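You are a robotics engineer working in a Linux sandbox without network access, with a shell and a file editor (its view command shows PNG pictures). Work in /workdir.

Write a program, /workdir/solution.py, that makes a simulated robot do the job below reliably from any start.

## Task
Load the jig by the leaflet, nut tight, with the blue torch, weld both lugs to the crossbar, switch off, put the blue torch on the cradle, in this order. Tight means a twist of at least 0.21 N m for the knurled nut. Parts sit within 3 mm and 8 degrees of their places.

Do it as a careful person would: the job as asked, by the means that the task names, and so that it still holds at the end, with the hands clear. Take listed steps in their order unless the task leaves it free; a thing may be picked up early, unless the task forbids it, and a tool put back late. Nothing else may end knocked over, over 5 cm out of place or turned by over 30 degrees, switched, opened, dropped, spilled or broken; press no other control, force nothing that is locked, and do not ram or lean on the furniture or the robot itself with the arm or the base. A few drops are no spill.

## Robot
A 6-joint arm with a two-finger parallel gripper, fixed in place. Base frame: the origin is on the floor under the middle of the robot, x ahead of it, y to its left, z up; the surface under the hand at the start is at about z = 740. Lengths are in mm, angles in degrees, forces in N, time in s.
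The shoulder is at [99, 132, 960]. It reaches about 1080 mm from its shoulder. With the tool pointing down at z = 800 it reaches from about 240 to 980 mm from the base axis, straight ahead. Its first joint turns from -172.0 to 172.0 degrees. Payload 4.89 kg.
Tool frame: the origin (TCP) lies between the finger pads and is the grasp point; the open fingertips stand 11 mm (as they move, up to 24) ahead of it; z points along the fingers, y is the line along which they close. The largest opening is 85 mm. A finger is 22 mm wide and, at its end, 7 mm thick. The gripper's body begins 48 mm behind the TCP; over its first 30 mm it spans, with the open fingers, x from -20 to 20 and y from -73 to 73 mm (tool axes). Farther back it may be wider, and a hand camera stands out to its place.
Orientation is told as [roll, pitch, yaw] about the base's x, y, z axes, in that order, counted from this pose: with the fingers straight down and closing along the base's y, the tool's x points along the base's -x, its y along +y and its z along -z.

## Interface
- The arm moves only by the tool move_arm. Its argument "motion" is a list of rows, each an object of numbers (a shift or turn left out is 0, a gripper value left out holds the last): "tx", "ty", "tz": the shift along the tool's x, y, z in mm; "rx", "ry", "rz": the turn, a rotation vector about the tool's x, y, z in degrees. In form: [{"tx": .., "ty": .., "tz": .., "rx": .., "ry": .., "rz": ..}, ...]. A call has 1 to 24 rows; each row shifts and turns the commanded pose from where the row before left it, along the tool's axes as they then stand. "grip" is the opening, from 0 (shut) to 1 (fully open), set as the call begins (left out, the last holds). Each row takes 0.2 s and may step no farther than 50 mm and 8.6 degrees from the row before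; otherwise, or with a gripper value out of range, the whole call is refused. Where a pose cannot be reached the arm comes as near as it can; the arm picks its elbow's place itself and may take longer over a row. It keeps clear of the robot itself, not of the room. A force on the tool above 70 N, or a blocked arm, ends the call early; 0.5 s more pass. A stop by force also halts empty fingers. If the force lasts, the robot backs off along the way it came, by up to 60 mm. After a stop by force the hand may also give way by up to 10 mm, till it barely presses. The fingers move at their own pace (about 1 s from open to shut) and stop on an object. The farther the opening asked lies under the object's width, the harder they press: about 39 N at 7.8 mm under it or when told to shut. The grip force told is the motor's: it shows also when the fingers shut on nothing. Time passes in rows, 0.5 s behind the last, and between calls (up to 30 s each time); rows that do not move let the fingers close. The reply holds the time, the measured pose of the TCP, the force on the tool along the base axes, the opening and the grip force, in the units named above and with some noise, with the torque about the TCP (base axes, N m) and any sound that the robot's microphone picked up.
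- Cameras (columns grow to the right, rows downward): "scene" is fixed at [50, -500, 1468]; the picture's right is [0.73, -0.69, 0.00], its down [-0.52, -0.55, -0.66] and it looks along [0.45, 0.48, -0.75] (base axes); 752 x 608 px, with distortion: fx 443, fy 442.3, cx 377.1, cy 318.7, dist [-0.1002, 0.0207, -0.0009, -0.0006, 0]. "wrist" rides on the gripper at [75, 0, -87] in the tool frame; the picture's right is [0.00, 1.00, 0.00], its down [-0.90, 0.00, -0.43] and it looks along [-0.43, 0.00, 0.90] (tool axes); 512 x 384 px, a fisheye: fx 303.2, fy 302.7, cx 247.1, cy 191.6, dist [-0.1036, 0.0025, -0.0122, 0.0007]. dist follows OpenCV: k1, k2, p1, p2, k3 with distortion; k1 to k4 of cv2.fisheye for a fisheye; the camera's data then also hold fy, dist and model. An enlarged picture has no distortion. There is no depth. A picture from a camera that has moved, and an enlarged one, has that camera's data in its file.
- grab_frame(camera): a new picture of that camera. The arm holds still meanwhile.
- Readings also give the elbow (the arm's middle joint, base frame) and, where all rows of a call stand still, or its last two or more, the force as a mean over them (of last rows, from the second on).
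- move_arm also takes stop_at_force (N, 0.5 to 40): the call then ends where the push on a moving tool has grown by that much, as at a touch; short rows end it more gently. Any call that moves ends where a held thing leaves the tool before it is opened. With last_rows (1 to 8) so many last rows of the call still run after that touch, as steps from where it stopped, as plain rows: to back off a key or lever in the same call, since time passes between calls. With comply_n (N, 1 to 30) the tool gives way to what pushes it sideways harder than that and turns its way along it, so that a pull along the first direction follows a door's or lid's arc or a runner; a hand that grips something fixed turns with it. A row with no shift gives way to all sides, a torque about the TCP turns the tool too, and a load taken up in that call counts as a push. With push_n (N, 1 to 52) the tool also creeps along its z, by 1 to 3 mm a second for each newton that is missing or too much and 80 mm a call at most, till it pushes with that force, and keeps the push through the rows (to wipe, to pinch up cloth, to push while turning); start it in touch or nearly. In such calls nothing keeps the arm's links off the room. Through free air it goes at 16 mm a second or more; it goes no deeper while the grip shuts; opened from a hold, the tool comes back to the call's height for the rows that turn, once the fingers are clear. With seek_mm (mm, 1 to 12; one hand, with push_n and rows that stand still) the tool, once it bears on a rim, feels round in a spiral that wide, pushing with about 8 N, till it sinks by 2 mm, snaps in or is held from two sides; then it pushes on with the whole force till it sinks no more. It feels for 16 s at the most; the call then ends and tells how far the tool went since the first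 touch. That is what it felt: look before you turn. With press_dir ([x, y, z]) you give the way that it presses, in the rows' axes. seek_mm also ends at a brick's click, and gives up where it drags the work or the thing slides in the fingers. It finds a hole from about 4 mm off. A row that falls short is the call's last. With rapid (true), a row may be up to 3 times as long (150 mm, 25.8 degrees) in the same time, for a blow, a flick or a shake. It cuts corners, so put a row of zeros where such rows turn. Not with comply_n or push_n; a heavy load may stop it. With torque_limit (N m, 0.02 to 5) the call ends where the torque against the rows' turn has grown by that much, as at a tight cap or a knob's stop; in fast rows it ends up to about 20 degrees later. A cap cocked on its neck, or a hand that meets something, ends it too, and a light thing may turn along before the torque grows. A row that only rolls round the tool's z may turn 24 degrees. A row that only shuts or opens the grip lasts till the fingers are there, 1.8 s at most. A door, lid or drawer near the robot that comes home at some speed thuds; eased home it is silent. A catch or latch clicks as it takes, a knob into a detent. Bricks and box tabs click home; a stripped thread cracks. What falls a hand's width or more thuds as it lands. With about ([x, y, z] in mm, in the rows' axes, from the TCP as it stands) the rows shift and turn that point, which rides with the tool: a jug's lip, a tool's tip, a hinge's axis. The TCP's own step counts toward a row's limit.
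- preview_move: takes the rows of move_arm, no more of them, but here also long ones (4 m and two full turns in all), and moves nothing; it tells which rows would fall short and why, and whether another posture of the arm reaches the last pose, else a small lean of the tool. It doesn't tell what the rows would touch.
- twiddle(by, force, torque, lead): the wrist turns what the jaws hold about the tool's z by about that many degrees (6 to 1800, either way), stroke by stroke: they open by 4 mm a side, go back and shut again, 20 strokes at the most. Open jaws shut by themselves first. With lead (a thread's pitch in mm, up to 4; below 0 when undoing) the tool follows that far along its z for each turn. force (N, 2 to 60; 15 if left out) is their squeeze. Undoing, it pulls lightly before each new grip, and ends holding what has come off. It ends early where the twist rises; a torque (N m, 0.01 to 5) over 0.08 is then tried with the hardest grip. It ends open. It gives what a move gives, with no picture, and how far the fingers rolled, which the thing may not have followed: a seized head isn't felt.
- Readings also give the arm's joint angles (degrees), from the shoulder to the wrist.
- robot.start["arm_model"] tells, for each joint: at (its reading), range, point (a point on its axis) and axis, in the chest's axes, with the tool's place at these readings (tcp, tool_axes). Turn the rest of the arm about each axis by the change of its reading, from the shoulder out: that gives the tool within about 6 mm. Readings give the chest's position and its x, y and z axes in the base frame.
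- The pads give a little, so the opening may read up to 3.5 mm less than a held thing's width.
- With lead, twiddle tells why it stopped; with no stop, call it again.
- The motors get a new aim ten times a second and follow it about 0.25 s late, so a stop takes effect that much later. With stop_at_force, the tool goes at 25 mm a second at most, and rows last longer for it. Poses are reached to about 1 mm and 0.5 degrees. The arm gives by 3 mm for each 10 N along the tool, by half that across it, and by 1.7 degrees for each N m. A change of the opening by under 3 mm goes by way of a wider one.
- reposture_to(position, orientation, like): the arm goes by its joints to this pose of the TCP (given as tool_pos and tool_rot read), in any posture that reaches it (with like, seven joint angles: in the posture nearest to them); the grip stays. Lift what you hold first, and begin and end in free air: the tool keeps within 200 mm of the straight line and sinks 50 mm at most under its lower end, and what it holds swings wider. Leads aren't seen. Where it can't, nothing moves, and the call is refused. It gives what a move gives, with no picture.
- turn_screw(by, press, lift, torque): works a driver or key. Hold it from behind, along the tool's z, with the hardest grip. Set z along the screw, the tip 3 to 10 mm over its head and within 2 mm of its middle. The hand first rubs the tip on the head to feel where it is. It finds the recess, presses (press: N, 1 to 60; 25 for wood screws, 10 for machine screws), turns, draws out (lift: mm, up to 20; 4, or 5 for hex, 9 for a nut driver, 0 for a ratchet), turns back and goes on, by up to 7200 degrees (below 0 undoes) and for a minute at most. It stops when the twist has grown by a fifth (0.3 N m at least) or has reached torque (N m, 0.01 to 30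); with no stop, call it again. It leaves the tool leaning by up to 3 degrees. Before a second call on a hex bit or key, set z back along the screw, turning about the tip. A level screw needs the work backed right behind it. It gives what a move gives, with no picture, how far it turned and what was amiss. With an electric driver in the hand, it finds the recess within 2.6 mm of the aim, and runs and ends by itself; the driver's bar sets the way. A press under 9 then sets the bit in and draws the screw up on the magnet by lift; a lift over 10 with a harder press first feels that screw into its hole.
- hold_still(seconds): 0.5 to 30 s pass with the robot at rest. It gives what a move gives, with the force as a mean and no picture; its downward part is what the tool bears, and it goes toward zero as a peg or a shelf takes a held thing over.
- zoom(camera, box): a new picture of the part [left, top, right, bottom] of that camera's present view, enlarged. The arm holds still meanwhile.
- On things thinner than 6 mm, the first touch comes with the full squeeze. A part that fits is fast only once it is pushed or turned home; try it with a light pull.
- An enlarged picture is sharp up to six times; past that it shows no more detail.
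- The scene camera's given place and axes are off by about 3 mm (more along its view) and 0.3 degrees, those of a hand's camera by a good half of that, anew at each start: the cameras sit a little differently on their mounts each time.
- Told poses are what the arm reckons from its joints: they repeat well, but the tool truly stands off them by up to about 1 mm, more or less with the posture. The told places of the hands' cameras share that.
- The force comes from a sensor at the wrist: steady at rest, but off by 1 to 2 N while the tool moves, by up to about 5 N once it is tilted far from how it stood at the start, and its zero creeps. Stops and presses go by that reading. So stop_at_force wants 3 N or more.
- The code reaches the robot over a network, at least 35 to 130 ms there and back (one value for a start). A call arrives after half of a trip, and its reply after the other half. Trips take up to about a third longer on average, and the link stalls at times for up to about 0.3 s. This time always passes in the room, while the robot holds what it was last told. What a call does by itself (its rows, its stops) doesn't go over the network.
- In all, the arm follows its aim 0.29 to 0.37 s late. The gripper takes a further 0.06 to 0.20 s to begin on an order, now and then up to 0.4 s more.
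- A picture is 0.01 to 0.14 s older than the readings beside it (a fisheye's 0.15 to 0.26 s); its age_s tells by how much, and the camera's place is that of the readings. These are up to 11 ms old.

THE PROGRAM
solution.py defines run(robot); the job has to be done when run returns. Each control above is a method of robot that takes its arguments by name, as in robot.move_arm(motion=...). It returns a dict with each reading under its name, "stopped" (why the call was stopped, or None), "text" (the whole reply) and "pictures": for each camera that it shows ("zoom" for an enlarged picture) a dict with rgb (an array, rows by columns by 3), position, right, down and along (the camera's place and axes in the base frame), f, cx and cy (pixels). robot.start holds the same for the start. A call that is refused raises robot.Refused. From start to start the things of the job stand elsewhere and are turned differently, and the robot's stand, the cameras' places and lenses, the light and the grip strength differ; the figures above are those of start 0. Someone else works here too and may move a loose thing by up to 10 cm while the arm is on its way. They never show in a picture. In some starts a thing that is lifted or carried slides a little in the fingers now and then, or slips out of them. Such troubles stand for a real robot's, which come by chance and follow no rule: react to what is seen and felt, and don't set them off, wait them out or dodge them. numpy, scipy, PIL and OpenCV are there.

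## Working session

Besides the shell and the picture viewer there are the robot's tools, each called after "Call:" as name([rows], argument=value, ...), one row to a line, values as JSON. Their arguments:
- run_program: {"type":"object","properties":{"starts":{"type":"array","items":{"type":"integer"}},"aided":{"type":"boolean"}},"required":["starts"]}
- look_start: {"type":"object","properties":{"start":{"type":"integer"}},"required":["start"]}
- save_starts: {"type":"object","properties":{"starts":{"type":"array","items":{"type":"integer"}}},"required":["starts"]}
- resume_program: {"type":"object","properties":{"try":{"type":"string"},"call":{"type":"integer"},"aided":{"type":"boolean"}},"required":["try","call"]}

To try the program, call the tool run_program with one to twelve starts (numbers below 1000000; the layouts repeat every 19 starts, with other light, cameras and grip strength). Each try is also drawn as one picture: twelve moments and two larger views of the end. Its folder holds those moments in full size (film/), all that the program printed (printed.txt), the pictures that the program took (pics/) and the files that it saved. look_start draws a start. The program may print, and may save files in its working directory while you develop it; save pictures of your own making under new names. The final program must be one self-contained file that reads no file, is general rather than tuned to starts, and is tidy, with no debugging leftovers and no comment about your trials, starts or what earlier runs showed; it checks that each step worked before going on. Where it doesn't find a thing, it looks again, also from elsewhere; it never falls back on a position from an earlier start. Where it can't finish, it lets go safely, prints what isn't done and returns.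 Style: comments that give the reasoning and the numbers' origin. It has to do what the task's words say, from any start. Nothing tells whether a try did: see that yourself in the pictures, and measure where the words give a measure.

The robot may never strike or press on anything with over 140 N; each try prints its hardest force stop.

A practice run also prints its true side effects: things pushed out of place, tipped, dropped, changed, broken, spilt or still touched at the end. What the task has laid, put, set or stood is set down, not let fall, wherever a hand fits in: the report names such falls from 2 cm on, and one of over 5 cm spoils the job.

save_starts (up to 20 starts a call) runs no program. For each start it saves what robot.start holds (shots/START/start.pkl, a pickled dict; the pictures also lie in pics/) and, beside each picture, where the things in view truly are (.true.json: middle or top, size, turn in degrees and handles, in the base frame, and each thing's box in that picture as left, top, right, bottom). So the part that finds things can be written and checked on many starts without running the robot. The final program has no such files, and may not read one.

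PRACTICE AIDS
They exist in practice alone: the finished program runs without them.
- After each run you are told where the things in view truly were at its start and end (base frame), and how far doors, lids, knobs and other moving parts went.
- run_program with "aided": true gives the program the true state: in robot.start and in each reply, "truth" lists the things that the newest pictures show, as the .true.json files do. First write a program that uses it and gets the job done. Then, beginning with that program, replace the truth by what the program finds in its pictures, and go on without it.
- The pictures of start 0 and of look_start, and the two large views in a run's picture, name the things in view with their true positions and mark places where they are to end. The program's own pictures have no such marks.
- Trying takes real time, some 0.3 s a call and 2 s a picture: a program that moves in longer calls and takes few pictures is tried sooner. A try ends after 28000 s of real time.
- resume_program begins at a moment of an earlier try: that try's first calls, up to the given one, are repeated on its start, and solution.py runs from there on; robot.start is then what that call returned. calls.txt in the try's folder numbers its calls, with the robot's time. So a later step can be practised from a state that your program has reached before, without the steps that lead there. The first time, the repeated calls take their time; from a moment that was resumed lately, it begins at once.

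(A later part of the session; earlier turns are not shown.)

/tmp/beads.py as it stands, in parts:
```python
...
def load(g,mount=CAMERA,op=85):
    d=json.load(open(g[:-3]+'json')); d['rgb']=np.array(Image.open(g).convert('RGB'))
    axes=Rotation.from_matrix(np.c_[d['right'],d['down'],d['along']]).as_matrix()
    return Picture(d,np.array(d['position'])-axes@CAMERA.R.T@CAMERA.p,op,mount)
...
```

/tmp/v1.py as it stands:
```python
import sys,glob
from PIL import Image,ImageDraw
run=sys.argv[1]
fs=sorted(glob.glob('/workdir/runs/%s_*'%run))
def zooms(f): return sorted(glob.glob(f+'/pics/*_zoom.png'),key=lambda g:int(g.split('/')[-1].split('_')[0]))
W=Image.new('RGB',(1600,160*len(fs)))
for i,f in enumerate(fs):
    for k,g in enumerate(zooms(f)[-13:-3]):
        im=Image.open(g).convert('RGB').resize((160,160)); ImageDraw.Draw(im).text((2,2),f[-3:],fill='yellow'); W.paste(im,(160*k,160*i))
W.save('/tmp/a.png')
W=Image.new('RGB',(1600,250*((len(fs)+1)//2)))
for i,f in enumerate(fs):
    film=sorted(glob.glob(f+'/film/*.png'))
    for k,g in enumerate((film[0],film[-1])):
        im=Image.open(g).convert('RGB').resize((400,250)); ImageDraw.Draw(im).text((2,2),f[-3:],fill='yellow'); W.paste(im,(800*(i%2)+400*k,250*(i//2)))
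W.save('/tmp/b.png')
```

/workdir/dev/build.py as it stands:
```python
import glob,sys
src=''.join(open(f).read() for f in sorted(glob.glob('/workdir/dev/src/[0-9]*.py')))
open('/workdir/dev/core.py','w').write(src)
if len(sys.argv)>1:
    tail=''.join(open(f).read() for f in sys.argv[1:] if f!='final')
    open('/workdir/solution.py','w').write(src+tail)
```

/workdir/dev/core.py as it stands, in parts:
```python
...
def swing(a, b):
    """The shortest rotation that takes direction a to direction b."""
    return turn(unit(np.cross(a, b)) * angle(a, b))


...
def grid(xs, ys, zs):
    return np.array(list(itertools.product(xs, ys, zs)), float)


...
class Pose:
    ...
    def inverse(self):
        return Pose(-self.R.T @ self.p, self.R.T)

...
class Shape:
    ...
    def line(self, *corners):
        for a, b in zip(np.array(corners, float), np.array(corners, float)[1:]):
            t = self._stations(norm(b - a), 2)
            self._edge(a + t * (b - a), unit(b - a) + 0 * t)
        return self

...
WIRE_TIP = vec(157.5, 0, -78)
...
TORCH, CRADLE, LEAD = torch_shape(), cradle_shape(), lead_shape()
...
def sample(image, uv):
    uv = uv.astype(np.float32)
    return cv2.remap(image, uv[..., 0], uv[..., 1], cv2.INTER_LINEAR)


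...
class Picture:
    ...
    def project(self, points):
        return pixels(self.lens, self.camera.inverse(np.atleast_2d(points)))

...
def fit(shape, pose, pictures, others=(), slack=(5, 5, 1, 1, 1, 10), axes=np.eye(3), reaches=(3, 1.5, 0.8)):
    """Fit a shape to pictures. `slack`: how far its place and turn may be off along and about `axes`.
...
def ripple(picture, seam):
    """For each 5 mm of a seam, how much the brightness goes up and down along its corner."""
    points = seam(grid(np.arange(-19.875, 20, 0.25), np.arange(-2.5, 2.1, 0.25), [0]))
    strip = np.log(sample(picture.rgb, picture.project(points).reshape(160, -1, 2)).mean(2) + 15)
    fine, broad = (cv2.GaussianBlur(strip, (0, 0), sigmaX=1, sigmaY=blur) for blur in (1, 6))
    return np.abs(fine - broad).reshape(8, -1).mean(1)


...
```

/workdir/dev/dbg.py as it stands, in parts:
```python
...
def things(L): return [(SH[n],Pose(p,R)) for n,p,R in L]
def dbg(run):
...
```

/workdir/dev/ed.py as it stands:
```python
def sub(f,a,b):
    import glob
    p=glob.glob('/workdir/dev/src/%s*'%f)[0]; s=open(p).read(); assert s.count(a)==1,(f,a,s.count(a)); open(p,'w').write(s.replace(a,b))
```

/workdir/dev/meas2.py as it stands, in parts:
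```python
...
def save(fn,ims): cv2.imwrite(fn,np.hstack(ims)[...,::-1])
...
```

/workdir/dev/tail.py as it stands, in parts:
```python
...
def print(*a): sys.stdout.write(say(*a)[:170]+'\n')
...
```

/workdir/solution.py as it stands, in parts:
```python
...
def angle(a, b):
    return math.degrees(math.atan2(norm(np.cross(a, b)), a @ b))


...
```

```bash
cd /workdir; cat > /tmp/lv.py <<'E'
import sys; sys.path.insert(0,'/workdir/dev')
from dbg import *
for run in ('039_start124','039_start154','039_start159','039_start160','032_start56','032_start70'):
    D=dbg(run); st=list(D['states'].values())[-1]; jig=Pose(*st['jig'])
    for e in D['pics']:
        if e['tag']=='torch':
            pose=Pose(*e['pose']); pics=e['load'](); others=[t for t in things(st['fixed']) if t[0] not in (TORCH,LEAD)]
            level=Pose(pose.p,swing(pose.axis,Z)@pose.R)
            q,s=fit(TORCH,level,pics,others,(2,2,2,.01,.01,2),reaches=(1.5,.8))
            s0=fit(TORCH,pose,pics,others,(.01,)*6,reaches=(.8,))[1]
            print(run,jig.inverse(pose.p).round(1),'z %.1f tip %.1f'%(pose.p[2],pose(WIRE_TIP)[2]),'%.2f'%s0,'->',jig.inverse(q.p).round(1),'z %.1f tip %.1f'%(q.p[2],q(WIRE_TIP)[2]),'%.2f'%s, 'jigz %.1f'%jig.p[2])
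E
timeout 100 python3 /tmp/lv.py
```

```text
039_start124 [ 210.5 -330.4   79.5] z 835.5 tip 757.0 0.77 -> [ 210.5 -330.5   79.3] z 835.4 tip 757.4 0.76 jigz 756.1
039_start124 [ 210.5 -330.4   79.2] z 835.3 tip 757.2 0.81 -> [ 210.5 -330.5   79.1] z 835.2 tip 757.2 0.81 jigz 756.1
039_start124 [ 209.4 -329.2   79.3] z 835.3 tip 757.1 0.79 -> [ 209.4 -329.2   79.2] z 835.3 tip 757.3 0.79 jigz 756.1
039_start124 [ 209.1 -329.1   79.6] z 835.6 tip 757.5 0.78 -> [ 209.1 -329.1   79.5] z 835.6 tip 757.6 0.78 jigz 756.1
039_start124 [ 209.5 -330.6   79.2] z 835.2 tip 756.8 0.77 -> [ 209.5 -330.6   79.1] z 835.1 tip 757.1 0.77 jigz 756.1
039_start154 [ 208.9 -331.6   79.5] z 833.7 tip 753.7 0.77 -> [ 209.6 -331.9   78.2] z 832.4 tip 754.4 0.79 jigz 754.2
039_start154 [ 209.  -331.5   79.1] z 833.3 tip 753.7 0.78 -> [ 209.5 -331.7   78.2] z 832.4 tip 754.4 0.79 jigz 754.2
039_start154 [ 210.6 -331.5   77.6] z 831.8 tip 753.4 0.72 -> [ 210.7 -331.5   77.2] z 831.4 tip 753.4 0.72 jigz 754.2
039_start154 [ 211.1 -331.7   76.6] z 830.8 tip 752.3 0.71 -> [ 211.2 -331.8   76.3] z 830.5 tip 752.5 0.70 jigz 754.2
039_start154 [ 210.2 -332.2   77.6] z 831.8 tip 752.8 0.73 -> [ 210.5 -332.3   77.1] z 831.3 tip 753.3 0.72 jigz 754.2
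039_start159 [ 209.2 -331.6   80. ] z 836.5 tip 758.3 0.79 -> [ 209.2 -331.7   80.1] z 836.6 tip 758.6 0.78 jigz 756.5
039_start159 [ 209.1 -332.1   80.9] z 837.5 tip 759.4 0.85 -> [ 209.1 -332.1   81. ] z 837.5 tip 759.5 0.85 jigz 756.5
039_start159 [ 209.2 -330.4   79.4] z 835.9 tip 757.5 0.78 -> [ 209.2 -330.5   79.2] z 835.8 tip 757.8 0.78 jigz 756.5
039_start159 [ 209.3 -330.5   78.8] z 835.4 tip 756.9 0.77 -> [ 209.3 -330.6   78.7] z 835.2 tip 757.2 0.77 jigz 756.5
039_start159 [ 209.8 -331.7   78.6] z 835.2 tip 756.5 0.78 -> [ 209.8 -331.8   78.4] z 834.9 tip 756.9 0.78 jigz 756.5
039_start160 [ 209.6 -331.7   78.4] z 834.3 tip 755.4 0.81 -> [ 209.7 -331.7   77.9] z 833.8 tip 755.8 0.81 jigz 755.9
039_start160 [ 209.5 -331.7   78.1] z 834.0 tip 755.8 0.83 -> [ 209.5 -331.7   78. ] z 833.9 tip 755.9 0.83 jigz 755.9
039_start160 [ 209.6 -330.5   78.5] z 834.5 tip 756.5 0.84 -> [ 209.5 -330.4   78.6] z 834.5 tip 756.5 0.83 jigz 755.9
039_start160 [ 209.7 -330.8   77.7] z 833.6 tip 755.3 0.84 -> [ 209.8 -330.8   77.5] z 833.4 tip 755.4 0.84 jigz 755.9
039_start160 [ 210.8 -331.9   76.5] z 832.4 tip 755.3 0.83 -> [ 210.8 -331.9   76.6] z 832.5 tip 754.5 0.83 jigz 755.9
032_start56 [ 208.3 -331.2   81.6] z 837.7 tip 756.3 0.80 -> [ 208.2 -331.2   81.9] z 838.0 tip 760.0 0.76 jigz 756.1
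032_start56 [ 207.8 -330.8   83.2] z 839.3 tip 755.9 0.78 -> [ 207.7 -330.4   83.5] z 839.6 tip 761.6 0.69 jigz 756.1
032_start56 [ 209.5 -331.    78.7] z 834.8 tip 756.2 0.86 -> [ 209.6 -331.    78.2] z 834.3 tip 756.3 0.86 jigz 756.1
032_start56 [ 209.4 -331.2   78.8] z 834.9 tip 755.8 0.85 -> [ 209.6 -331.2   78.1] z 834.2 tip 756.2 0.85 jigz 756.1
032_start56 [ 209.1 -331.2   79.3] z 835.4 tip 757.4 0.84 -> [ 209.2 -331.2   79.2] z 835.3 tip 757.3 0.84 jigz 756.1
032_start56 [ 209.4 -329.3   78.9] z 835.0 tip 756.2 0.86 -> [ 209.6 -329.2   78.2] z 834.3 tip 756.3 0.85 jigz 756.1
032_start70 [ 210.  -330.8   78.3] z 834.2 tip 756.1 0.78 -> [ 210.  -330.8   78.1] z 834.0 tip 756.0 0.78 jigz 755.9
032_start70 [ 209.9 -330.9   78.6] z 834.5 tip 756.1 0.79 -> [ 209.9 -330.9   78.5] z 834.5 tip 756.5 0.78 jigz 755.9
032_start70 [ 209.8 -330.7   79. ] z 835.0 tip 756.6 0.78 -> [ 209.8 -330.9   79.2] z 835.2 tip 757.2 0.78 jigz 755.9
032_start70 [ 210.  -331.    79.2] z 835.1 tip 756.8 0.79 -> [ 210.  -331.    79.1] z 835.1 tip 757.1 0.79 jigz 755.9
032_start70 [ 210.1 -330.6   78.9] z 834.8 tip 756.7 0.79 -> [ 210.1 -330.7   79. ] z 834.9 tip 756.9 0.78 jigz 755.9
```

```bash
cd /workdir; sed -i 's/level=Pose(pose.p,swing/level=Pose(np.r_[pose.p[:2],jig.p[2]+79],swing/; s/(2,2,2,.01,.01,2),reaches=(1.5,.8)/(3,3,.01,.01,.01,2)/' /tmp/lv.py; timeout 100 python3 /tmp/lv.py
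```

```text
039_start124 [ 210.5 -330.4   79.5] z 835.5 tip 757.0 0.77 -> [ 210.6 -330.4   79. ] z 835.1 tip 757.1 0.77 jigz 756.1
039_start124 [ 210.5 -330.4   79.2] z 835.3 tip 757.2 0.81 -> [ 210.5 -330.4   79. ] z 835.1 tip 757.1 0.80 jigz 756.1
039_start124 [ 209.4 -329.2   79.3] z 835.3 tip 757.1 0.79 -> [ 209.4 -329.2   79. ] z 835.1 tip 757.1 0.79 jigz 756.1
039_start124 [ 209.1 -329.1   79.6] z 835.6 tip 757.5 0.78 -> [ 209.2 -329.2   79. ] z 835.1 tip 757.1 0.79 jigz 756.1
039_start124 [ 209.5 -330.6   79.2] z 835.2 tip 756.8 0.77 -> [ 209.5 -330.7   79. ] z 835.1 tip 757.1 0.77 jigz 756.1
039_start154 [ 208.9 -331.6   79.5] z 833.7 tip 753.7 0.77 -> [ 209.2 -332.2   79. ] z 833.2 tip 755.2 0.76 jigz 754.2
039_start154 [ 209.  -331.5   79.1] z 833.3 tip 753.7 0.78 -> [ 209.1 -331.9   79. ] z 833.2 tip 755.2 0.78 jigz 754.2
039_start154 [ 210.6 -331.5   77.6] z 831.8 tip 753.4 0.72 -> [ 210.1 -331.5   79. ] z 833.2 tip 755.2 0.71 jigz 754.2
039_start154 [ 211.1 -331.7   76.6] z 830.8 tip 752.3 0.71 -> [ 210.5 -331.6   79. ] z 833.2 tip 755.2 0.70 jigz 754.2
039_start154 [ 210.2 -332.2   77.6] z 831.8 tip 752.8 0.73 -> [ 209.8 -332.1   79. ] z 833.2 tip 755.2 0.71 jigz 754.2
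039_start159 [ 209.2 -331.6   80. ] z 836.5 tip 758.3 0.79 -> [ 209.5 -331.4   79. ] z 835.5 tip 757.5 0.79 jigz 756.5
039_start159 [ 209.1 -332.1   80.9] z 837.5 tip 759.4 0.85 -> [ 209.3 -331.3   79. ] z 835.5 tip 757.5 0.85 jigz 756.5
039_start159 [ 209.2 -330.4   79.4] z 835.9 tip 757.5 0.78 -> [ 209.2 -330.5   79. ] z 835.5 tip 757.5 0.78 jigz 756.5
039_start159 [ 209.3 -330.5   78.8] z 835.4 tip 756.9 0.77 -> [ 209.3 -330.5   79. ] z 835.5 tip 757.5 0.78 jigz 756.5
039_start159 [ 209.8 -331.7   78.6] z 835.2 tip 756.5 0.78 -> [ 209.7 -331.8   79. ] z 835.5 tip 757.5 0.79 jigz 756.5
039_start160 [ 209.6 -331.7   78.4] z 834.3 tip 755.4 0.81 -> [ 209.3 -332.    79. ] z 834.9 tip 756.9 0.80 jigz 755.9
039_start160 [ 209.5 -331.7   78.1] z 834.0 tip 755.8 0.83 -> [ 209.2 -331.9   79. ] z 834.9 tip 756.9 0.81 jigz 755.9
039_start160 [ 209.6 -330.5   78.5] z 834.5 tip 756.5 0.84 -> [ 209.4 -330.4   79. ] z 834.9 tip 756.9 0.84 jigz 755.9
039_start160 [ 209.7 -330.8   77.7] z 833.6 tip 755.3 0.84 -> [ 209.5 -330.9   79. ] z 834.9 tip 756.9 0.83 jigz 755.9
039_start160 [ 210.8 -331.9   76.5] z 832.4 tip 755.3 0.83 -> [ 210.  -331.8   79. ] z 834.9 tip 756.9 0.76 jigz 755.9
032_start56 [ 208.3 -331.2   81.6] z 837.7 tip 756.3 0.80 -> [ 208.7 -331.7   79. ] z 835.1 tip 757.1 0.79 jigz 756.1
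032_start56 [ 207.8 -330.8   83.2] z 839.3 tip 755.9 0.78 -> [ 208.6 -331.7   79. ] z 835.1 tip 757.1 0.78 jigz 756.1
032_start56 [ 209.5 -331.    78.7] z 834.8 tip 756.2 0.86 -> [ 209.4 -331.    79. ] z 835.1 tip 757.1 0.86 jigz 756.1
032_start56 [ 209.4 -331.2   78.8] z 834.9 tip 755.8 0.85 -> [ 209.4 -331.3   79. ] z 835.1 tip 757.1 0.85 jigz 756.1
032_start56 [ 209.1 -331.2   79.3] z 835.4 tip 757.4 0.84 -> [ 209.2 -331.2   79. ] z 835.1 tip 757.1 0.85 jigz 756.1
032_start56 [ 209.4 -329.3   78.9] z 835.0 tip 756.2 0.86 -> [ 209.4 -329.4   79. ] z 835.1 tip 757.1 0.85 jigz 756.1
032_start70 [ 210.  -330.8   78.3] z 834.2 tip 756.1 0.78 -> [ 209.8 -331.    79. ] z 834.9 tip 756.9 0.77 jigz 755.9
032_start70 [ 209.9 -330.9   78.6] z 834.5 tip 756.1 0.79 -> [ 209.8 -331.1   79. ] z 834.9 tip 756.9 0.77 jigz 755.9
032_start70 [ 209.8 -330.7   79. ] z 835.0 tip 756.6 0.78 -> [ 209.9 -330.9   79. ] z 834.9 tip 756.9 0.78 jigz 755.9
032_start70 [ 210.  -331.    79.2] z 835.1 tip 756.8 0.79 -> [ 210. -331.   79.] z 834.9 tip 756.9 0.79 jigz 755.9
032_start70 [ 210.1 -330.6   78.9] z 834.8 tip 756.7 0.79 -> [ 210.1 -330.7   79. ] z 834.9 tip 756.9 0.78 jigz 755.9
```

```bash
cd /workdir; python3 - <<'E'
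import sys; sys.path.insert(0,'/workdir/dev')
from ed import sub
sub('7','''        # The cradle holds it level. Pictures may be half a degree out, which is over a millimetre at the wire.
        if angle(pose.axis, Z) < 3:
            level = Pose(pose.p, swing(pose.axis, Z) @ pose.R)
            pose = fit(TORCH, level, pictures, others, (2, 2, 2, 0.01, 0.01, 2), reaches=(1.5, 0.8))[0]
''','''        # Pictures are least sure of height and tilt, but the cradle holds the handle level, 79 above the jig's plate.
        level = Pose(np.r_[pose.p[:2], self.jig.p[2] + 79], swing(pose.axis, Z) @ pose.R)
        level, agreement = fit(TORCH, level, pictures, others, (3, 3, 0.01, 0.01, 0.01, 2))
        if agreement > score - 0.08:
            pose = level
''')
sub('7','seam((u, -0.9, 0.4))','seam((u, -1.1, 0.1))')
E
python3 dev/build.py; python3 dev/build.py final; cp solution.py dev/solution_040.py; cp -r dev/src dev/src_v040; awk 'length>120' solution.py | wc -l; python3 -c "import solution; print('ok')"; python3 -m pyflakes solution.py 2>&1 | head; sed -n 1,45p solution.py; grep -n "DEBUG\|pickle\|open(" solution.py
```

```text
0
ok
python3.13: No module named pyflakes
"""Load the lug jig, tighten the nut, weld both lugs, switch the torch off and put it on its cradle.

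Every thing has a small 3-D model. Its edges are fitted to pictures of the hand camera to tell where it is,
and its solids tell which grips and ways are clear. Lengths are in mm, angles in degrees, forces in N.
Sizes of things were measured in calibrated close-up pictures; those of the robot come from its description.
"""
import collections
import contextlib
import functools
import heapq
import itertools
import math

import cv2
import numpy as np
from scipy.spatial.transform import Rotation

X, Y, Z = np.eye(3)
TABLE = 740.0


class GiveUp(Exception):
    """The job can't be taken further."""


# ---------------------------------------------------------------- geometry

def vec(*numbers):
    return np.array(numbers, float)


def norm(v):
    return float(np.linalg.norm(v))


def unit(v):
    return v / (np.linalg.norm(v, axis=-1, keepdims=True) + 1e-12)


def turn(vector):
    """Rotation matrix of a rotation vector in degrees."""
    return cv2.Rodrigues(np.radians(np.asarray(vector, float)))[0]


def turn_of(R):
```

Call:
run_program(starts=[165,166,167,168,169,170,171,172,173,174,175,176])

```text
start 165: the program ran to its end; ended at 981 s after 427 calls; force stops 0; side effects: none; picture: runs/040_start165/film.png
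truly, at the start (base frame, mm): crossbar middle [341.0, 591.0, 760.0], turned -43.0 degrees; locating pin middle [470.0, 453.0, 793.0], turned 156.0 degrees; pivot bush middle [302.0, 838.0, 765.0], turned -72.0 degrees; copper spacer middle [656.0, 59.0, 755.0], turned 11.0 degrees; lug plate middle [638.0, 171.0, 763.0], turned -53.0 degrees; locating pin middle [217.0, 872.0, 777.0], turned -119.0 degrees; pivot bush middle [257.0, 756.0, 777.0], turned -124.0 degrees; copper spacer middle [731.0, 308.0, 750.0], turned -71.0 degrees; lug plate middle [687.0, 108.0, 763.0], turned -53.0 degrees; clamp strap middle [322.0, 743.0, 764.0], turned -44.0 degrees; knurled nut middle [387.0, 793.0, 748.0], turned 59.0 degrees; blue torch middle [809.0, 408.0, 807.0], turned -45.0 degrees; cradle top [827.0, 389.0, 819.0], turned -45.0 degrees; blue pin board middle [241.0, 710.0, 754.0], turned -44.0 degrees
truly, at the end (base frame, mm): crossbar middle [446.0, 474.0, 782.0], turned -45.0 degrees; locating pin middle [385.0, 413.0, 779.0], turned 126.0 degrees; pivot bush middle [506.0, 534.0, 787.0], turned -88.0 degrees; lug plate middle [444.0, 411.0, 780.0], turned -45.0 degrees; locating pin middle [505.0, 534.0, 779.0], turned -164.0 degrees; pivot bush middle [385.0, 414.0, 787.0], turned -153.0 degrees; lug plate middle [508.0, 475.0, 780.0], turned -45.0 degrees; clamp strap middle [419.0, 501.0, 807.0], turned -45.0 degrees; knurled nut middle [419.0, 501.0, 820.0], turned 118.0 degrees; blue torch middle [809.0, 408.0, 807.0], turned -45.0 degrees; cradle top [827.0, 389.0, 819.0], turned -45.0 degrees; red torch button middle [795.0, 422.0, 856.0], slid to -0.0 (shut 0.0, open 4.0); blue lug board middle [624.0, 190.0, 752.0], turned -53.0 degrees
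truly, parts that move: red torch button slides from 0 (shut) to 4 (open) mm: -0 at the start, -0 to 4 on the way, -0 at the end
Once more: the spacer slipped out of the fingers
The job is done.

start 166: the program ran to its end; ended at 1156 s after 440 calls; force stops 0; side effects: none; picture: runs/040_start166/film.png
truly, at the start (base frame, mm): crossbar middle [635.0, -190.0, 760.0], turned -133.0 degrees; locating pin middle [645.0, 1.0, 777.0], turned 45.0 degrees; pivot bush middle [858.0, -11.0, 765.0], turned -36.0 degrees; copper spacer middle [286.0, -648.0, 750.0], turned 169.0 degrees; lug plate middle [252.0, -502.0, 763.0], turned -151.0 degrees; locating pin middle [732.0, -391.0, 751.0], turned 40.0 degrees; pivot bush middle [775.0, -281.0, 765.0], turned -89.0 degrees; copper spacer middle [422.0, -340.0, 750.0], turned 86.0 degrees; lug plate middle [182.0, -541.0, 763.0], turned -151.0 degrees; clamp strap middle [795.0, -166.0, 764.0], turned -135.0 degrees; knurled nut middle [871.0, -166.0, 751.0], turned -66.0 degrees; blue torch middle [478.0, -667.0, 807.0], turned -135.0 degrees; cradle top [460.0, -686.0, 819.0], turned -135.0 degrees; blue lug board middle [272.0, -491.0, 752.0], turned -151.0 degrees; red torch button middle [492.0, -653.0, 856.0], slid to -0.0 (shut 0.0, open 4.0)
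truly, at the end (base frame, mm): crossbar middle [544.0, -303.0, 782.0], turned -135.0 degrees; locating pin middle [484.0, -243.0, 779.0], turned -29.0 degrees; pivot bush middle [604.0, -364.0, 787.0], turned -51.0 degrees; lug plate middle [482.0, -303.0, 780.0], turned -135.0 degrees; locating pin middle [604.0, -364.0, 779.0], turned 45.0 degrees; pivot bush middle [484.0, -243.0, 787.0], turned -135.0 degrees; lug plate middle [545.0, -367.0, 780.0], turned -135.0 degrees; clamp strap middle [572.0, -277.0, 807.0], turned 45.0 degrees; knurled nut middle [571.0, -277.0, 820.0], turned -116.0 degrees; blue torch middle [479.0, -666.0, 807.0], turned -135.0 degrees; cradle top [460.0, -686.0, 819.0], turned -135.0 degrees; red torch button middle [493.0, -653.0, 856.0], slid to -0.0 (shut 0.0, open 4.0); blue lug board middle [272.0, -491.0, 752.0], turned -151.0 degrees
truly, parts that move: red torch button slides from 0 (shut) to 4 (open) mm: -0 at the start, -0 to 4 on the way, -0 at the end
Once more: the pin isn't where it was seen
The job is done.

start 167: the program ran to its end; ended at 956 s after 422 calls; force stops 0; side effects: none; picture: runs/040_start167/film.png
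truly, at the start (base frame, mm): crossbar middle [714.0, 186.0, 760.0], turned -85.0 degrees; locating pin middle [807.0, 364.0, 777.0], turned 123.0 degrees; pivot bush middle [484.0, 420.0, 765.0], turned -15.0 degrees; copper spacer middle [571.0, -460.0, 750.0], turned -106.0 degrees; lug plate middle [687.0, -394.0, 763.0], turned -91.0 degrees; locating pin middle [665.0, 44.0, 793.0], turned -29.0 degrees; pivot bush middle [649.0, 233.0, 749.0], turned -173.0 degrees; copper spacer middle [704.0, -130.0, 750.0], turned 35.0 degrees; lug plate middle [685.0, -474.0, 763.0], turned -91.0 degrees; clamp strap middle [700.0, 326.0, 764.0], turned -88.0 degrees; knurled nut middle [668.0, 465.0, 754.0], turned 176.0 degrees; blue torch middle [860.0, -284.0, 807.0], turned -90.0 degrees; cradle top [860.0, -310.0, 819.0], turned -90.0 degrees; blue pin board middle [619.0, 358.0, 754.0], turned -88.0 degrees
truly, at the end (base frame, mm): crossbar middle [651.0, 20.0, 782.0], turned -90.0 degrees; locating pin middle [735.0, 20.0, 779.0], turned 79.0 degrees; pivot bush middle [735.0, 21.0, 787.0], turned -30.0 degrees; copper spacer middle [695.0, -23.0, 766.0], turned -75.0 degrees; lug plate middle [605.0, -24.0, 780.0], turned -90.0 degrees; locating pin middle [565.0, 20.0, 779.0], turned -13.0 degrees; pivot bush middle [565.0, 20.0, 787.0], turned 120.0 degrees; copper spacer middle [605.0, -24.0, 766.0], turned -20.0 degrees; lug plate middle [695.0, -24.0, 780.0], turned -90.0 degrees; clamp strap middle [650.0, 57.0, 807.0], turned -90.0 degrees; knurled nut middle [650.0, 58.0, 820.0], turned -153.0 degrees; blue torch middle [859.0, -284.0, 807.0], turned -90.0 degrees; cradle top [860.0, -310.0, 819.0], turned -90.0 degrees; red torch button middle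 [859.0, -265.0, 856.0], slid to -0.0 (shut 0.0, open 4.0); blue lug board middle [687.0, -371.0, 752.0], turned -91.0 degrees
truly, parts that move: red torch button slides from 0 (shut) to 4 (open) mm: -0 at the start, -0 to 4 on the way, -0 at the end
Once more: the spacer has been moved
The job is done.

start 168: the program ran to its end; ended at 950 s after 419 calls; force stops 0; side effects: none; picture: runs/040_start168/film.png
truly, at the start (base frame, mm): crossbar middle [523.0, -244.0, 760.0], turned -136.0 degrees; locating pin middle [777.0, -174.0, 777.0], turned 64.0 degrees; pivot bush middle [531.0, -350.0, 765.0], turned 173.0 degrees; copper spacer middle [132.0, -374.0, 750.0], turned 159.0 degrees; lug plate middle [184.0, -614.0, 763.0], turned -130.0 degrees; locating pin middle [383.0, -298.0, 793.0], turned 155.0 degrees; pivot bush middle [561.0, -66.0, 777.0], turned 112.0 degrees; copper spacer middle [204.0, -359.0, 750.0], turned 144.0 degrees; lug plate middle [132.0, -676.0, 763.0], turned -130.0 degrees; clamp strap middle [604.0, -182.0, 764.0], turned -143.0 degrees; knurled nut middle [651.0, -79.0, 760.0], turned 45.0 degrees; blue torch middle [302.0, -702.0, 807.0], turned -135.0 degrees; cradle top [283.0, -721.0, 819.0], turned -135.0 degrees; red torch button middle [316.0, -689.0, 856.0], slid to -0.0 (shut 0.0, open 4.0); blue lug board middle [199.0, -597.0, 752.0], turned -130.0 degrees
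truly, at the end (base frame, mm): crossbar middle [367.0, -339.0, 782.0], turned -135.0 degrees; locating pin middle [428.0, -399.0, 779.0], turned 6.0 degrees; pivot bush middle [307.0, -279.0, 787.0], turned 114.0 degrees; copper spacer middle [369.0, -401.0, 766.0], turned -153.0 degrees; lug plate middle [305.0, -339.0, 780.0], turned -135.0 degrees; locating pin middle [308.0, -279.0, 779.0], turned 125.0 degrees; pivot bush middle [427.0, -399.0, 787.0], turned 113.0 degrees; copper spacer middle [306.0, -338.0, 766.0], turned 38.0 degrees; lug plate middle [369.0, -402.0, 780.0], turned -135.0 degrees; clamp strap middle [394.0, -313.0, 807.0], turned -135.0 degrees; knurled nut middle [395.0, -312.0, 820.0], turned 72.0 degrees; blue torch middle [301.0, -703.0, 807.0], turned -135.0 degrees; cradle top [283.0, -721.0, 819.0], turned -135.0 degrees; red torch button middle [315.0, -690.0, 856.0], slid to -0.0 (shut 0.0, open 4.0); blue lug board middle [199.0, -597.0, 752.0], turned -130.0 degrees
truly, parts that move: red torch button slides from 0 (shut) to 4 (open) mm: -0 at the start, -0 to 4 on the way, -0 at the end
Once more: the pin slipped out of the fingers
The job is done.

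start 169: the program ran to its end; ended at 882 s after 386 calls; force stops 0; side effects: none; picture: runs/040_start169/film.png
truly, at the start (base frame, mm): crossbar middle [525.0, -350.0, 760.0], turned -137.0 degrees; locating pin middle [362.0, -463.0, 793.0], turned 98.0 degrees; pivot bush middle [616.0, -371.0, 765.0], turned 50.0 degrees; copper spacer middle [448.0, -832.0, 750.0], turned 62.0 degrees; lug plate middle [187.0, -710.0, 763.0], turned -142.0 degrees; locating pin middle [613.0, -505.0, 777.0], turned 157.0 degrees; pivot bush middle [796.0, -222.0, 765.0], turned -33.0 degrees; copper spacer middle [74.0, -783.0, 750.0], turned -137.0 degrees; lug plate middle [124.0, -759.0, 763.0], turned -142.0 degrees; clamp strap middle [690.0, -343.0, 764.0], turned -135.0 degrees; knurled nut middle [829.0, -275.0, 748.0], turned -69.0 degrees; blue torch middle [373.0, -844.0, 807.0], turned -135.0 degrees; cradle top [354.0, -863.0, 819.0], turned -135.0 degrees; blue pin board middle [658.0, -261.0, 754.0], turned -135.0 degrees
truly, at the end (base frame, mm): crossbar middle [439.0, -481.0, 782.0], turned -135.0 degrees; locating pin middle [379.0, -421.0, 779.0], turned 53.0 degrees; pivot bush middle [379.0, -421.0, 787.0], turned -40.0 degrees; lug plate middle [376.0, -480.0, 780.0], turned -135.0 degrees; locating pin middle [498.0, -541.0, 779.0], turned 126.0 degrees; pivot bush middle [498.0, -541.0, 787.0], turned -63.0 degrees; lug plate middle [440.0, -543.0, 780.0], turned -135.0 degrees; clamp strap middle [465.0, -454.0, 807.0], turned -135.0 degrees; knurled nut middle [465.0, -454.0, 820.0], turned -13.0 degrees; blue torch middle [373.0, -844.0, 807.0], turned -135.0 degrees; cradle top [354.0, -863.0, 819.0],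 turned -135.0 degrees; red torch button middle [387.0, -830.0, 856.0], slid to -0.0 (shut 0.0, open 4.0); blue lug board middle [206.0, -696.0, 752.0], turned -142.0 degrees
truly, parts that move: red torch button slides from 0 (shut) to 4 (open) mm: -0 at the start, -0 to 4 on the way, -0 at the end
The job is done.

start 170: the program ran to its end; ended at 1000 s after 461 calls; force stops 0; side effects: none; picture: runs/040_start170/film.png
truly, at the start (base frame, mm): crossbar middle [623.0, -281.0, 760.0], turned -133.0 degrees; locating pin middle [649.0, 16.0, 777.0], turned 76.0 degrees; pivot bush middle [642.0, -452.0, 765.0], turned -110.0 degrees; copper spacer middle [356.0, -590.0, 750.0], turned -126.0 degrees; lug plate middle [153.0, -580.0, 763.0], turned -142.0 degrees; locating pin middle [861.0, -101.0, 777.0], turned 41.0 degrees; pivot bush middle [806.0, -301.0, 765.0], turned -177.0 degrees; copper spacer middle [262.0, -594.0, 750.0], turned -144.0 degrees; lug plate middle [89.0, -629.0, 763.0], turned -142.0 degrees; clamp strap middle [711.0, -208.0, 764.0], turned -138.0 degrees; knurled nut middle [691.0, -153.0, 760.0], turned 8.0 degrees; blue torch middle [408.0, -738.0, 807.0], turned -135.0 degrees; cradle top [389.0, -756.0, 819.0], turned -135.0 degrees; red torch button middle [422.0, -724.0, 856.0], slid to -0.0 (shut 0.0, open 4.0); blue lug board middle [171.0, -566.0, 752.0], turned -142.0 degrees
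truly, at the end (base frame, mm): crossbar middle [474.0, -375.0, 782.0], turned -135.0 degrees; locating pin middle [414.0, -314.0, 779.0], turned -13.0 degrees; pivot bush middle [414.0, -315.0, 787.0], turned -110.0 degrees; lug plate middle [411.0, -374.0, 780.0], turned -135.0 degrees; locating pin middle [534.0, -435.0, 779.0], turned 11.0 degrees; pivot bush middle [534.0, -435.0, 787.0], turned -178.0 degrees; copper spacer middle [475.0, -437.0, 766.0], turned -129.0 degrees; lug plate middle [474.0, -437.0, 780.0], turned -135.0 degrees; clamp strap middle [500.0, -348.0, 807.0], turned -135.0 degrees; knurled nut middle [501.0, -348.0, 820.0], turned 54.0 degrees; blue torch middle [408.0, -737.0, 807.0], turned -135.0 degrees; cradle top [389.0, -756.0, 819.0], turned -135.0 degrees; red torch button middle [422.0, -723.0, 856.0], slid to -0.0 (shut 0.0, open 4.0); blue lug board middle [171.0, -566.0, 752.0], turned -142.0 degrees
truly, parts that move: red torch button slides from 0 (shut) to 4 (open) mm: -0 at the start, -0 to 4 on the way, -0 at the end
Once more: the spacer slipped out of the fingers
Once more: the spacer slipped out of the fingers
The job is done.

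start 171: the program ran to its end; ended at 1196 s after 473 calls; force stops 0; side effects: none; picture: runs/040_start171/film.png
truly, at the start (base frame, mm): crossbar middle [681.0, 319.0, 760.0], turned -96.0 degrees; locating pin middle [692.0, 512.0, 789.0], turned 51.0 degrees; pivot bush middle [769.0, 440.0, 750.0], turned -87.0 degrees; copper spacer middle [703.0, -261.0, 750.0], turned 4.0 degrees; lug plate middle [573.0, -177.0, 763.0], turned -73.0 degrees; locating pin middle [549.0, 151.0, 793.0], turned -27.0 degrees; pivot bush middle [481.0, 366.0, 765.0], turned -177.0 degrees; copper spacer middle [771.0, 154.0, 750.0], turned 118.0 degrees; lug plate middle [596.0, -254.0, 763.0], turned -73.0 degrees; clamp strap middle [694.0, 428.0, 764.0], turned -90.0 degrees; knurled nut middle [714.0, 568.0, 754.0], turned -81.0 degrees; blue torch middle [810.0, -134.0, 807.0], turned -90.0 degrees; cradle top [810.0, -160.0, 819.0], turned -90.0 degrees; blue lug board middle [566.0, -155.0, 752.0], turned -73.0 degrees; red torch button middle [810.0, -114.0, 856.0], slid to -0.0 (shut 0.0, open 4.0); blue torch lead middle [849.0, -376.0, 764.0]
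truly, at the end (base frame, mm): crossbar middle [599.0, 170.0, 782.0], turned -90.0 degrees; locating pin middle [685.0, 170.0, 779.0], turned -14.0 degrees; pivot bush middle [685.0, 170.0, 787.0], turned -12.0 degrees; copper spacer middle [645.0, 127.0, 766.0], turned 34.0 degrees; lug plate middle [555.0, 126.0, 780.0], turned -90.0 degrees; locating pin middle [515.0, 170.0, 779.0], turned -56.0 degrees; pivot bush middle [515.0, 170.0, 787.0], turned 154.0 degrees; lug plate middle [645.0, 126.0, 780.0], turned -90.0 degrees; clamp strap middle [601.0, 208.0, 807.0], turned 90.0 degrees; knurled nut middle [600.0, 208.0, 820.0], turned 171.0 degrees; blue torch middle [811.0, -134.0, 807.0], turned -90.0 degrees; cradle top [810.0, -160.0, 819.0], turned -90.0 degrees; red torch button middle [811.0, -115.0, 856.0], slid to -0.0 (shut 0.0, open 4.0); blue lug board middle [566.0, -155.0, 752.0], turned -73.0 degrees
truly, parts that move: red torch button slides from 0 (shut) to 4 (open) mm: -0 at the start, -0 to 4 on the way, -0 at the end
Once more: the pin slipped out of the fingers
The job is done.

start 172: the program ran to its end; ended at 982 s after 441 calls; force stops 0; side effects: none; picture: runs/040_start172/film.png
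truly, at the start (base frame, mm): crossbar middle [567.0, 217.0, 760.0], turned -96.0 degrees; locating pin middle [641.0, 117.0, 793.0], turned 122.0 degrees; pivot bush middle [746.0, 299.0, 765.0], turned 41.0 degrees; copper spacer middle [477.0, -203.0, 750.0], turned -31.0 degrees; lug plate middle [531.0, -249.0, 763.0], turned -99.0 degrees; locating pin middle [448.0, 317.0, 777.0], turned 49.0 degrees; pivot bush middle [462.0, 108.0, 765.0], turned 19.0 degrees; copper spacer middle [631.0, -333.0, 750.0], turned 64.0 degrees; lug plate middle [518.0, -327.0, 763.0], turned -99.0 degrees; clamp strap middle [680.0, 345.0, 764.0], turned -90.0 degrees; knurled nut middle [796.0, 353.0, 748.0], turned 23.0 degrees; blue torch middle [810.0, -234.0, 807.0], turned -90.0 degrees; cradle top [810.0, -260.0, 819.0], turned -90.0 degrees; blue lug board middle [535.0, -226.0, 752.0], turned -99.0 degrees; red torch button middle [810.0, -214.0, 856.0], slid to -0.0 (shut 0.0, open 4.0)
truly, at the end (base frame, mm): crossbar middle [600.0, 70.0, 782.0], turned -90.0 degrees; locating pin middle [515.0, 70.0, 779.0], turned 92.0 degrees; pivot bush middle [685.0, 71.0, 787.0], turned 15.0 degrees; lug plate middle [555.0, 26.0, 780.0], turned -90.0 degrees; locating pin middle [685.0, 70.0, 779.0], turned 35.0 degrees; pivot bush middle [515.0, 70.0, 787.0], turned -6.0 degrees; copper spacer middle [645.0, 27.0, 766.0], turned 14.0 degrees; lug plate middle [645.0, 26.0, 780.0], turned -90.0 degrees; clamp strap middle [601.0, 108.0, 807.0], turned -90.0 degrees; knurled nut middle [600.0, 108.0, 820.0], turned 51.0 degrees; blue torch middle [810.0, -234.0, 807.0], turned -90.0 degrees; cradle top [810.0, -260.0, 819.0], turned -90.0 degrees; red torch button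 middle [810.0, -214.0, 856.0], slid to -0.0 (shut 0.0, open 4.0); blue lug board middle [535.0, -226.0, 752.0], turned -99.0 degrees
truly, parts that move: red torch button slides from 0 (shut) to 4 (open) mm: -0 at the start, -0 to 4 on the way, -0 at the end
Once more: the spacer slipped out of the fingers
The job is done.

start 173: the program ran to its end; ended at 887 s after 385 calls; force stops 0; side effects: none; picture: runs/040_start173/film.png
truly, at the start (base frame, mm): crossbar middle [689.0, -401.0, 760.0], turned -126.0 degrees; locating pin middle [719.0, -100.0, 789.0], turned -58.0 degrees; pivot bush middle [910.0, -308.0, 765.0], turned -44.0 degrees; copper spacer middle [288.0, -673.0, 762.0], turned 164.0 degrees; lug plate middle [195.0, -700.0, 763.0], turned -155.0 degrees; locating pin middle [621.0, -201.0, 789.0], turned -8.0 degrees; pivot bush middle [685.0, -582.0, 765.0], turned -172.0 degrees; copper spacer middle [552.0, -710.0, 750.0], turned 153.0 degrees; lug plate middle [122.0, -733.0, 763.0], turned -155.0 degrees; clamp strap middle [778.0, -319.0, 764.0], turned -135.0 degrees; knurled nut middle [851.0, -190.0, 751.0], turned 76.0 degrees; blue torch middle [443.0, -844.0, 807.0], turned -135.0 degrees; cradle top [424.0, -863.0, 819.0], turned -135.0 degrees; blue pin board middle [747.0, -237.0, 754.0], turned -135.0 degrees
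truly, at the end (base frame, mm): crossbar middle [509.0, -479.0, 782.0], turned -135.0 degrees; locating pin middle [569.0, -540.0, 779.0], turned -120.0 degrees; pivot bush middle [569.0, -540.0, 787.0], turned -43.0 degrees; lug plate middle [446.0, -480.0, 780.0], turned -135.0 degrees; locating pin middle [449.0, -420.0, 779.0], turned -68.0 degrees; pivot bush middle [449.0, -420.0, 787.0], turned -170.0 degrees; lug plate middle [510.0, -544.0, 780.0], turned -135.0 degrees; clamp strap middle [535.0, -454.0, 807.0], turned -135.0 degrees; knurled nut middle [536.0, -454.0, 820.0], turned 106.0 degrees; blue torch middle [444.0, -844.0, 807.0], turned -135.0 degrees; cradle top [424.0, -863.0, 819.0], turned -135.0 degrees; red torch button middle [458.0, -831.0, 856.0], slid to -0.0 (shut 0.0, open 4.0); blue lug board middle [216.0, -690.0, 752.0], turned -155.0 degrees; leaflet middle [814.0, -723.0, 873.0], turned -122.0 degrees
truly, parts that move: red torch button slides from 0 (shut) to 4 (open) mm: -0 at the start, -0 to 4 on the way, -0 at the end
The job is done.

start 174: the program ran to its end; ended at 943 s after 386 calls; force stops 0; side effects: none; picture: runs/040_start174/film.png
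truly, at the start (base frame, mm): crossbar middle [544.0, -173.0, 760.0], turned -137.0 degrees; locating pin middle [695.0, -320.0, 777.0], turned 91.0 degrees; pivot bush middle [631.0, 20.0, 750.0], turned -136.0 degrees; copper spacer middle [144.0, -477.0, 756.0], turned 18.0 degrees; lug plate middle [226.0, -503.0, 763.0], turned -160.0 degrees; locating pin middle [508.0, -327.0, 793.0], turned -16.0 degrees; pivot bush middle [849.0, -83.0, 765.0], turned -36.0 degrees; copper spacer middle [324.0, -304.0, 750.0], turned -164.0 degrees; lug plate middle [151.0, -531.0, 763.0], turned -160.0 degrees; clamp strap middle [736.0, -202.0, 764.0], turned -138.0 degrees; knurled nut middle [827.0, -224.0, 748.0], turned -122.0 degrees; blue torch middle [408.0, -667.0, 807.0], turned -135.0 degrees; cradle top [389.0, -686.0, 819.0], turned -135.0 degrees; blue lug board middle [248.0, -495.0, 752.0], turned -160.0 degrees; red torch button middle [422.0, -653.0, 856.0], slid to -0.0 (shut 0.0, open 4.0)
truly, at the end (base frame, mm): crossbar middle [474.0, -304.0, 782.0], turned -135.0 degrees; locating pin middle [534.0, -364.0, 779.0], turned 106.0 degrees; pivot bush middle [414.0, -244.0, 787.0], turned 144.0 degrees; copper spacer middle [475.0, -367.0, 766.0], turned -48.0 degrees; lug plate middle [411.0, -303.0, 780.0], turned -135.0 degrees; locating pin middle [414.0, -244.0, 779.0], turned -76.0 degrees; pivot bush middle [534.0, -364.0, 787.0], turned -51.0 degrees; copper spacer middle [412.0, -303.0, 766.0], turned 16.0 degrees; lug plate middle [475.0, -367.0, 780.0], turned -135.0 degrees; clamp strap middle [500.0, -278.0, 807.0], turned -135.0 degrees; knurled nut middle [501.0, -277.0, 820.0], turned -110.0 degrees; blue torch middle [408.0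, -668.0, 807.0], turned -135.0 degrees; cradle top [389.0, -686.0, 819.0], turned -135.0 degrees; red torch button middle [422.0, -655.0, 856.0], slid to -0.0 (shut 0.0, open 4.0); blue lug board middle [248.0, -495.0, 752.0], turned -160.0 degrees
truly, parts that move: red torch button slides from 0 (shut) to 4 (open) mm: -0 at the start, -0 to 4 on the way, -0 at the end
The job is done.

start 175: the program ran to its end; ended at 867 s after 384 calls; force stops 0; side effects: none; picture: runs/040_start175/film.png
truly, at the start (base frame, mm): crossbar middle [677.0, -301.0, 760.0], turned -130.0 degrees; locating pin middle [815.0, -332.0, 777.0], turned -43.0 degrees; pivot bush middle [865.0, -217.0, 777.0], turned 137.0 degrees; copper spacer middle [236.0, -503.0, 750.0], turned -91.0 degrees; lug plate middle [267.0, -588.0, 763.0], turned -134.0 degrees; locating pin middle [517.0, -364.0, 793.0], turned -148.0 degrees; pivot bush middle [822.0, -141.0, 777.0], turned 171.0 degrees; copper spacer middle [469.0, -549.0, 750.0], turned -144.0 degrees; lug plate middle [212.0, -646.0, 763.0], turned -134.0 degrees; clamp strap middle [787.0, -251.0, 764.0], turned -135.0 degrees; knurled nut middle [960.0, -157.0, 748.0], turned 164.0 degrees; blue torch middle [479.0, -738.0, 807.0], turned -135.0 degrees; cradle top [460.0, -756.0, 819.0], turned -135.0 degrees; blue pin board middle [756.0, -169.0, 754.0], turned -135.0 degrees
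truly, at the end (base frame, mm): crossbar middle [546.0, -374.0, 782.0], turned -135.0 degrees; locating pin middle [605.0, -434.0, 779.0], turned -57.0 degrees; pivot bush middle [485.0, -314.0, 787.0], turned 92.0 degrees; lug plate middle [482.0, -374.0, 780.0], turned -135.0 degrees; locating pin middle [485.0, -314.0, 779.0], turned -163.0 degrees; pivot bush middle [605.0, -434.0, 787.0], turned 125.0 degrees; lug plate middle [545.0, -437.0, 780.0], turned -134.0 degrees; clamp strap middle [571.0, -348.0, 807.0], turned -135.0 degrees; knurled nut middle [571.0, -348.0, 820.0], turned 145.0 degrees; blue torch middle [479.0, -738.0, 807.0], turned -135.0 degrees; cradle top [460.0, -756.0, 819.0], turned -135.0 degrees; red torch button middle [493.0, -724.0, 856.0], slid to -0.0 (shut 0.0, open 4.0); blue lug board middle [283.0, -571.0, 752.0], turned -134.0 degrees
truly, parts that move: red torch button slides from 0 (shut) to 4 (open) mm: -0 at the start, -0 to 4 on the way, -0 at the end
The job is done.

start 176: the program ran to its end; ended at 1007 s after 407 calls; force stops 0; side effects: none; picture: runs/040_start176/film.png
truly, at the start (base frame, mm): crossbar middle [748.0, 207.0, 760.0], turned -90.0 degrees; locating pin middle [781.0, 100.0, 793.0], turned -34.0 degrees; pivot bush middle [589.0, 183.0, 765.0], turned 15.0 degrees; copper spacer middle [711.0, -344.0, 750.0], turned -123.0 degrees; lug plate middle [605.0, -228.0, 763.0], turned -96.0 degrees; locating pin middle [686.0, 601.0, 751.0], turned 160.0 degrees; pivot bush middle [712.0, 309.0, 765.0], turned -99.0 degrees; copper spacer middle [719.0, -251.0, 750.0], turned 136.0 degrees; lug plate middle [597.0, -307.0, 763.0], turned -96.0 degrees; clamp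 strap middle [797.0, 369.0, 764.0], turned -98.0 degrees; knurled nut middle [890.0, 327.0, 748.0], turned -105.0 degrees; blue torch middle [910.0, -234.0, 807.0], turned -90.0 degrees; cradle top [910.0, -260.0, 819.0], turned -90.0 degrees; blue lug board middle [608.0, -205.0, 752.0], turned -96.0 degrees
truly, at the end (base frame, mm): crossbar middle [701.0, 71.0, 782.0], turned -90.0 degrees; locating pin middle [615.0, 70.0, 779.0], turned -65.0 degrees; pivot bush middle [616.0, 70.0, 787.0], turned -45.0 degrees; lug plate middle [655.0, 26.0, 780.0], turned -90.0 degrees; locating pin middle [785.0, 70.0, 779.0], turned 150.0 degrees; pivot bush middle [786.0, 70.0, 787.0], turned -132.0 degrees; lug plate middle [745.0, 26.0, 780.0], turned -90.0 degrees; clamp strap middle [701.0, 108.0, 807.0], turned -90.0 degrees; knurled nut middle [700.0, 108.0, 820.0], turned -109.0 degrees; blue torch middle [910.0, -234.0, 807.0], turned -90.0 degrees; cradle top [910.0, -260.0, 819.0], turned -90.0 degrees; red torch button middle [910.0, -215.0, 856.0], slid to -0.0 (shut 0.0, open 4.0); blue lug board middle [608.0, -205.0, 752.0], turned -96.0 degrees
truly, parts that move: red torch button slides from 0 (shut) to 4 (open) mm: -0 at the start, -0 to 4 on the way, -0 at the end
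The job is done.
```

```bash
cd /workdir; cat > /tmp/s40.py <<'E'
import sys,pickle,glob,os; sys.path.insert(0,'/workdir/dev'); sys.path.insert(0,'/tmp')
from core import *
from beads import load,work
from PIL import Image,ImageDraw
from multiprocessing import Pool
if __name__=='__main__':
    with Pool(os.cpu_count()) as p: R=p.map(work,sorted(glob.glob('/workdir/runs/040_*')))
    print([r is not None for r in R])
    rows=[]
    for r in filter(None,R):
        run,j,m,out=r; jig,mount=Pose(*j),Pose(*m); first={}; last={}; n={45:0,-45:0}
        for mid,g in out:
            p=load(g,mount,30); first.setdefault(mid,p); last[mid]=p; n[mid]+=1
        row=[]
        for mid in (45,-45):
            if mid not in first: continue
            seam=jig@Pose((mid,-20,28))
            pts=seam(grid(np.arange(-26,26,1/6),np.arange(9,-10,-1/6),[0]))
            for p in (first[mid],last[mid]):
                row.append(sample(p.rgb,p.project(pts).reshape(312,-1,2)).transpose(1,0,2))
            print(run[-3:],mid,n[mid],(1000*(ripple(last[mid],seam)-ripple(first[mid],seam))).astype(int))
        rows.append((run[-3:],row))
    W=Image.new('RGB',(4*318,118*len(rows)))
    for i,(n,row) in enumerate(rows):
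        for k,b in enumerate(row):
            im=Image.fromarray(np.ascontiguousarray(b)); d=ImageDraw.Draw(im); d.text((30,0),n,fill='yellow')
            d.line((0,54,14,54),fill='red'); d.line((298,54,312,54),fill='red'); W.paste(im,(318*k,118*i))
    W.save('/tmp/c.png')
E
timeout 300 python3 /tmp/s40.py; python3 /tmp/v1.py 040
```

```text
[True, True, True, True, True, True, True, True, True, True, True, True]
165 45 2 [ 93 102 117 117 101 122  75 105]
165 -45 2 [68 75 73 76 92 73 79 67]
166 45 2 [ 75  71  97  78 149  94  90  83]
166 -45 2 [73 68 77 93 79 75 57 67]
167 45 2 [118 112  98 144 120 114  81  72]
167 -45 2 [ 70 103  82  73 128  76  79  74]
168 45 2 [101  80  95  89 113  87  73  71]
168 -45 2 [ 73  72  83  84 104  88  74  87]
169 45 2 [ 44  68  64  56  71  60 109  85]
169 -45 2 [ 61  82  77  94  92 110  72  76]
170 45 2 [ 75  86  70  96  85 144  69  73]
170 -45 2 [ 86 102  81  78 102  88  78  61]
171 45 2 [56 75 81 56 71 80 83 84]
171 -45 2 [ 77  90  78  71 107  98  76  88]
172 45 2 [ 94  74  78  67  87  91 110 114]
172 -45 2 [ 99  94 101  88 139  83  68  59]
173 45 2 [ 75  86 137  85  70  80 100 111]
173 -45 2 [ 96  70  77  70 177  81  93 101]
174 45 2 [74 67 65 90 94 97 53 80]
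174 -45 2 [ 77 111  66 115 110 119 100  75]
175 45 2 [ 70  78  70 127 106 140 234  90]
175 -45 2 [ 92 122 104 121 123 113  89  87]
176 45 2 [ 84  71  75  94 107 112  71  63]
176 -45 2 [53 69 69 70 75 53 54 67]
```

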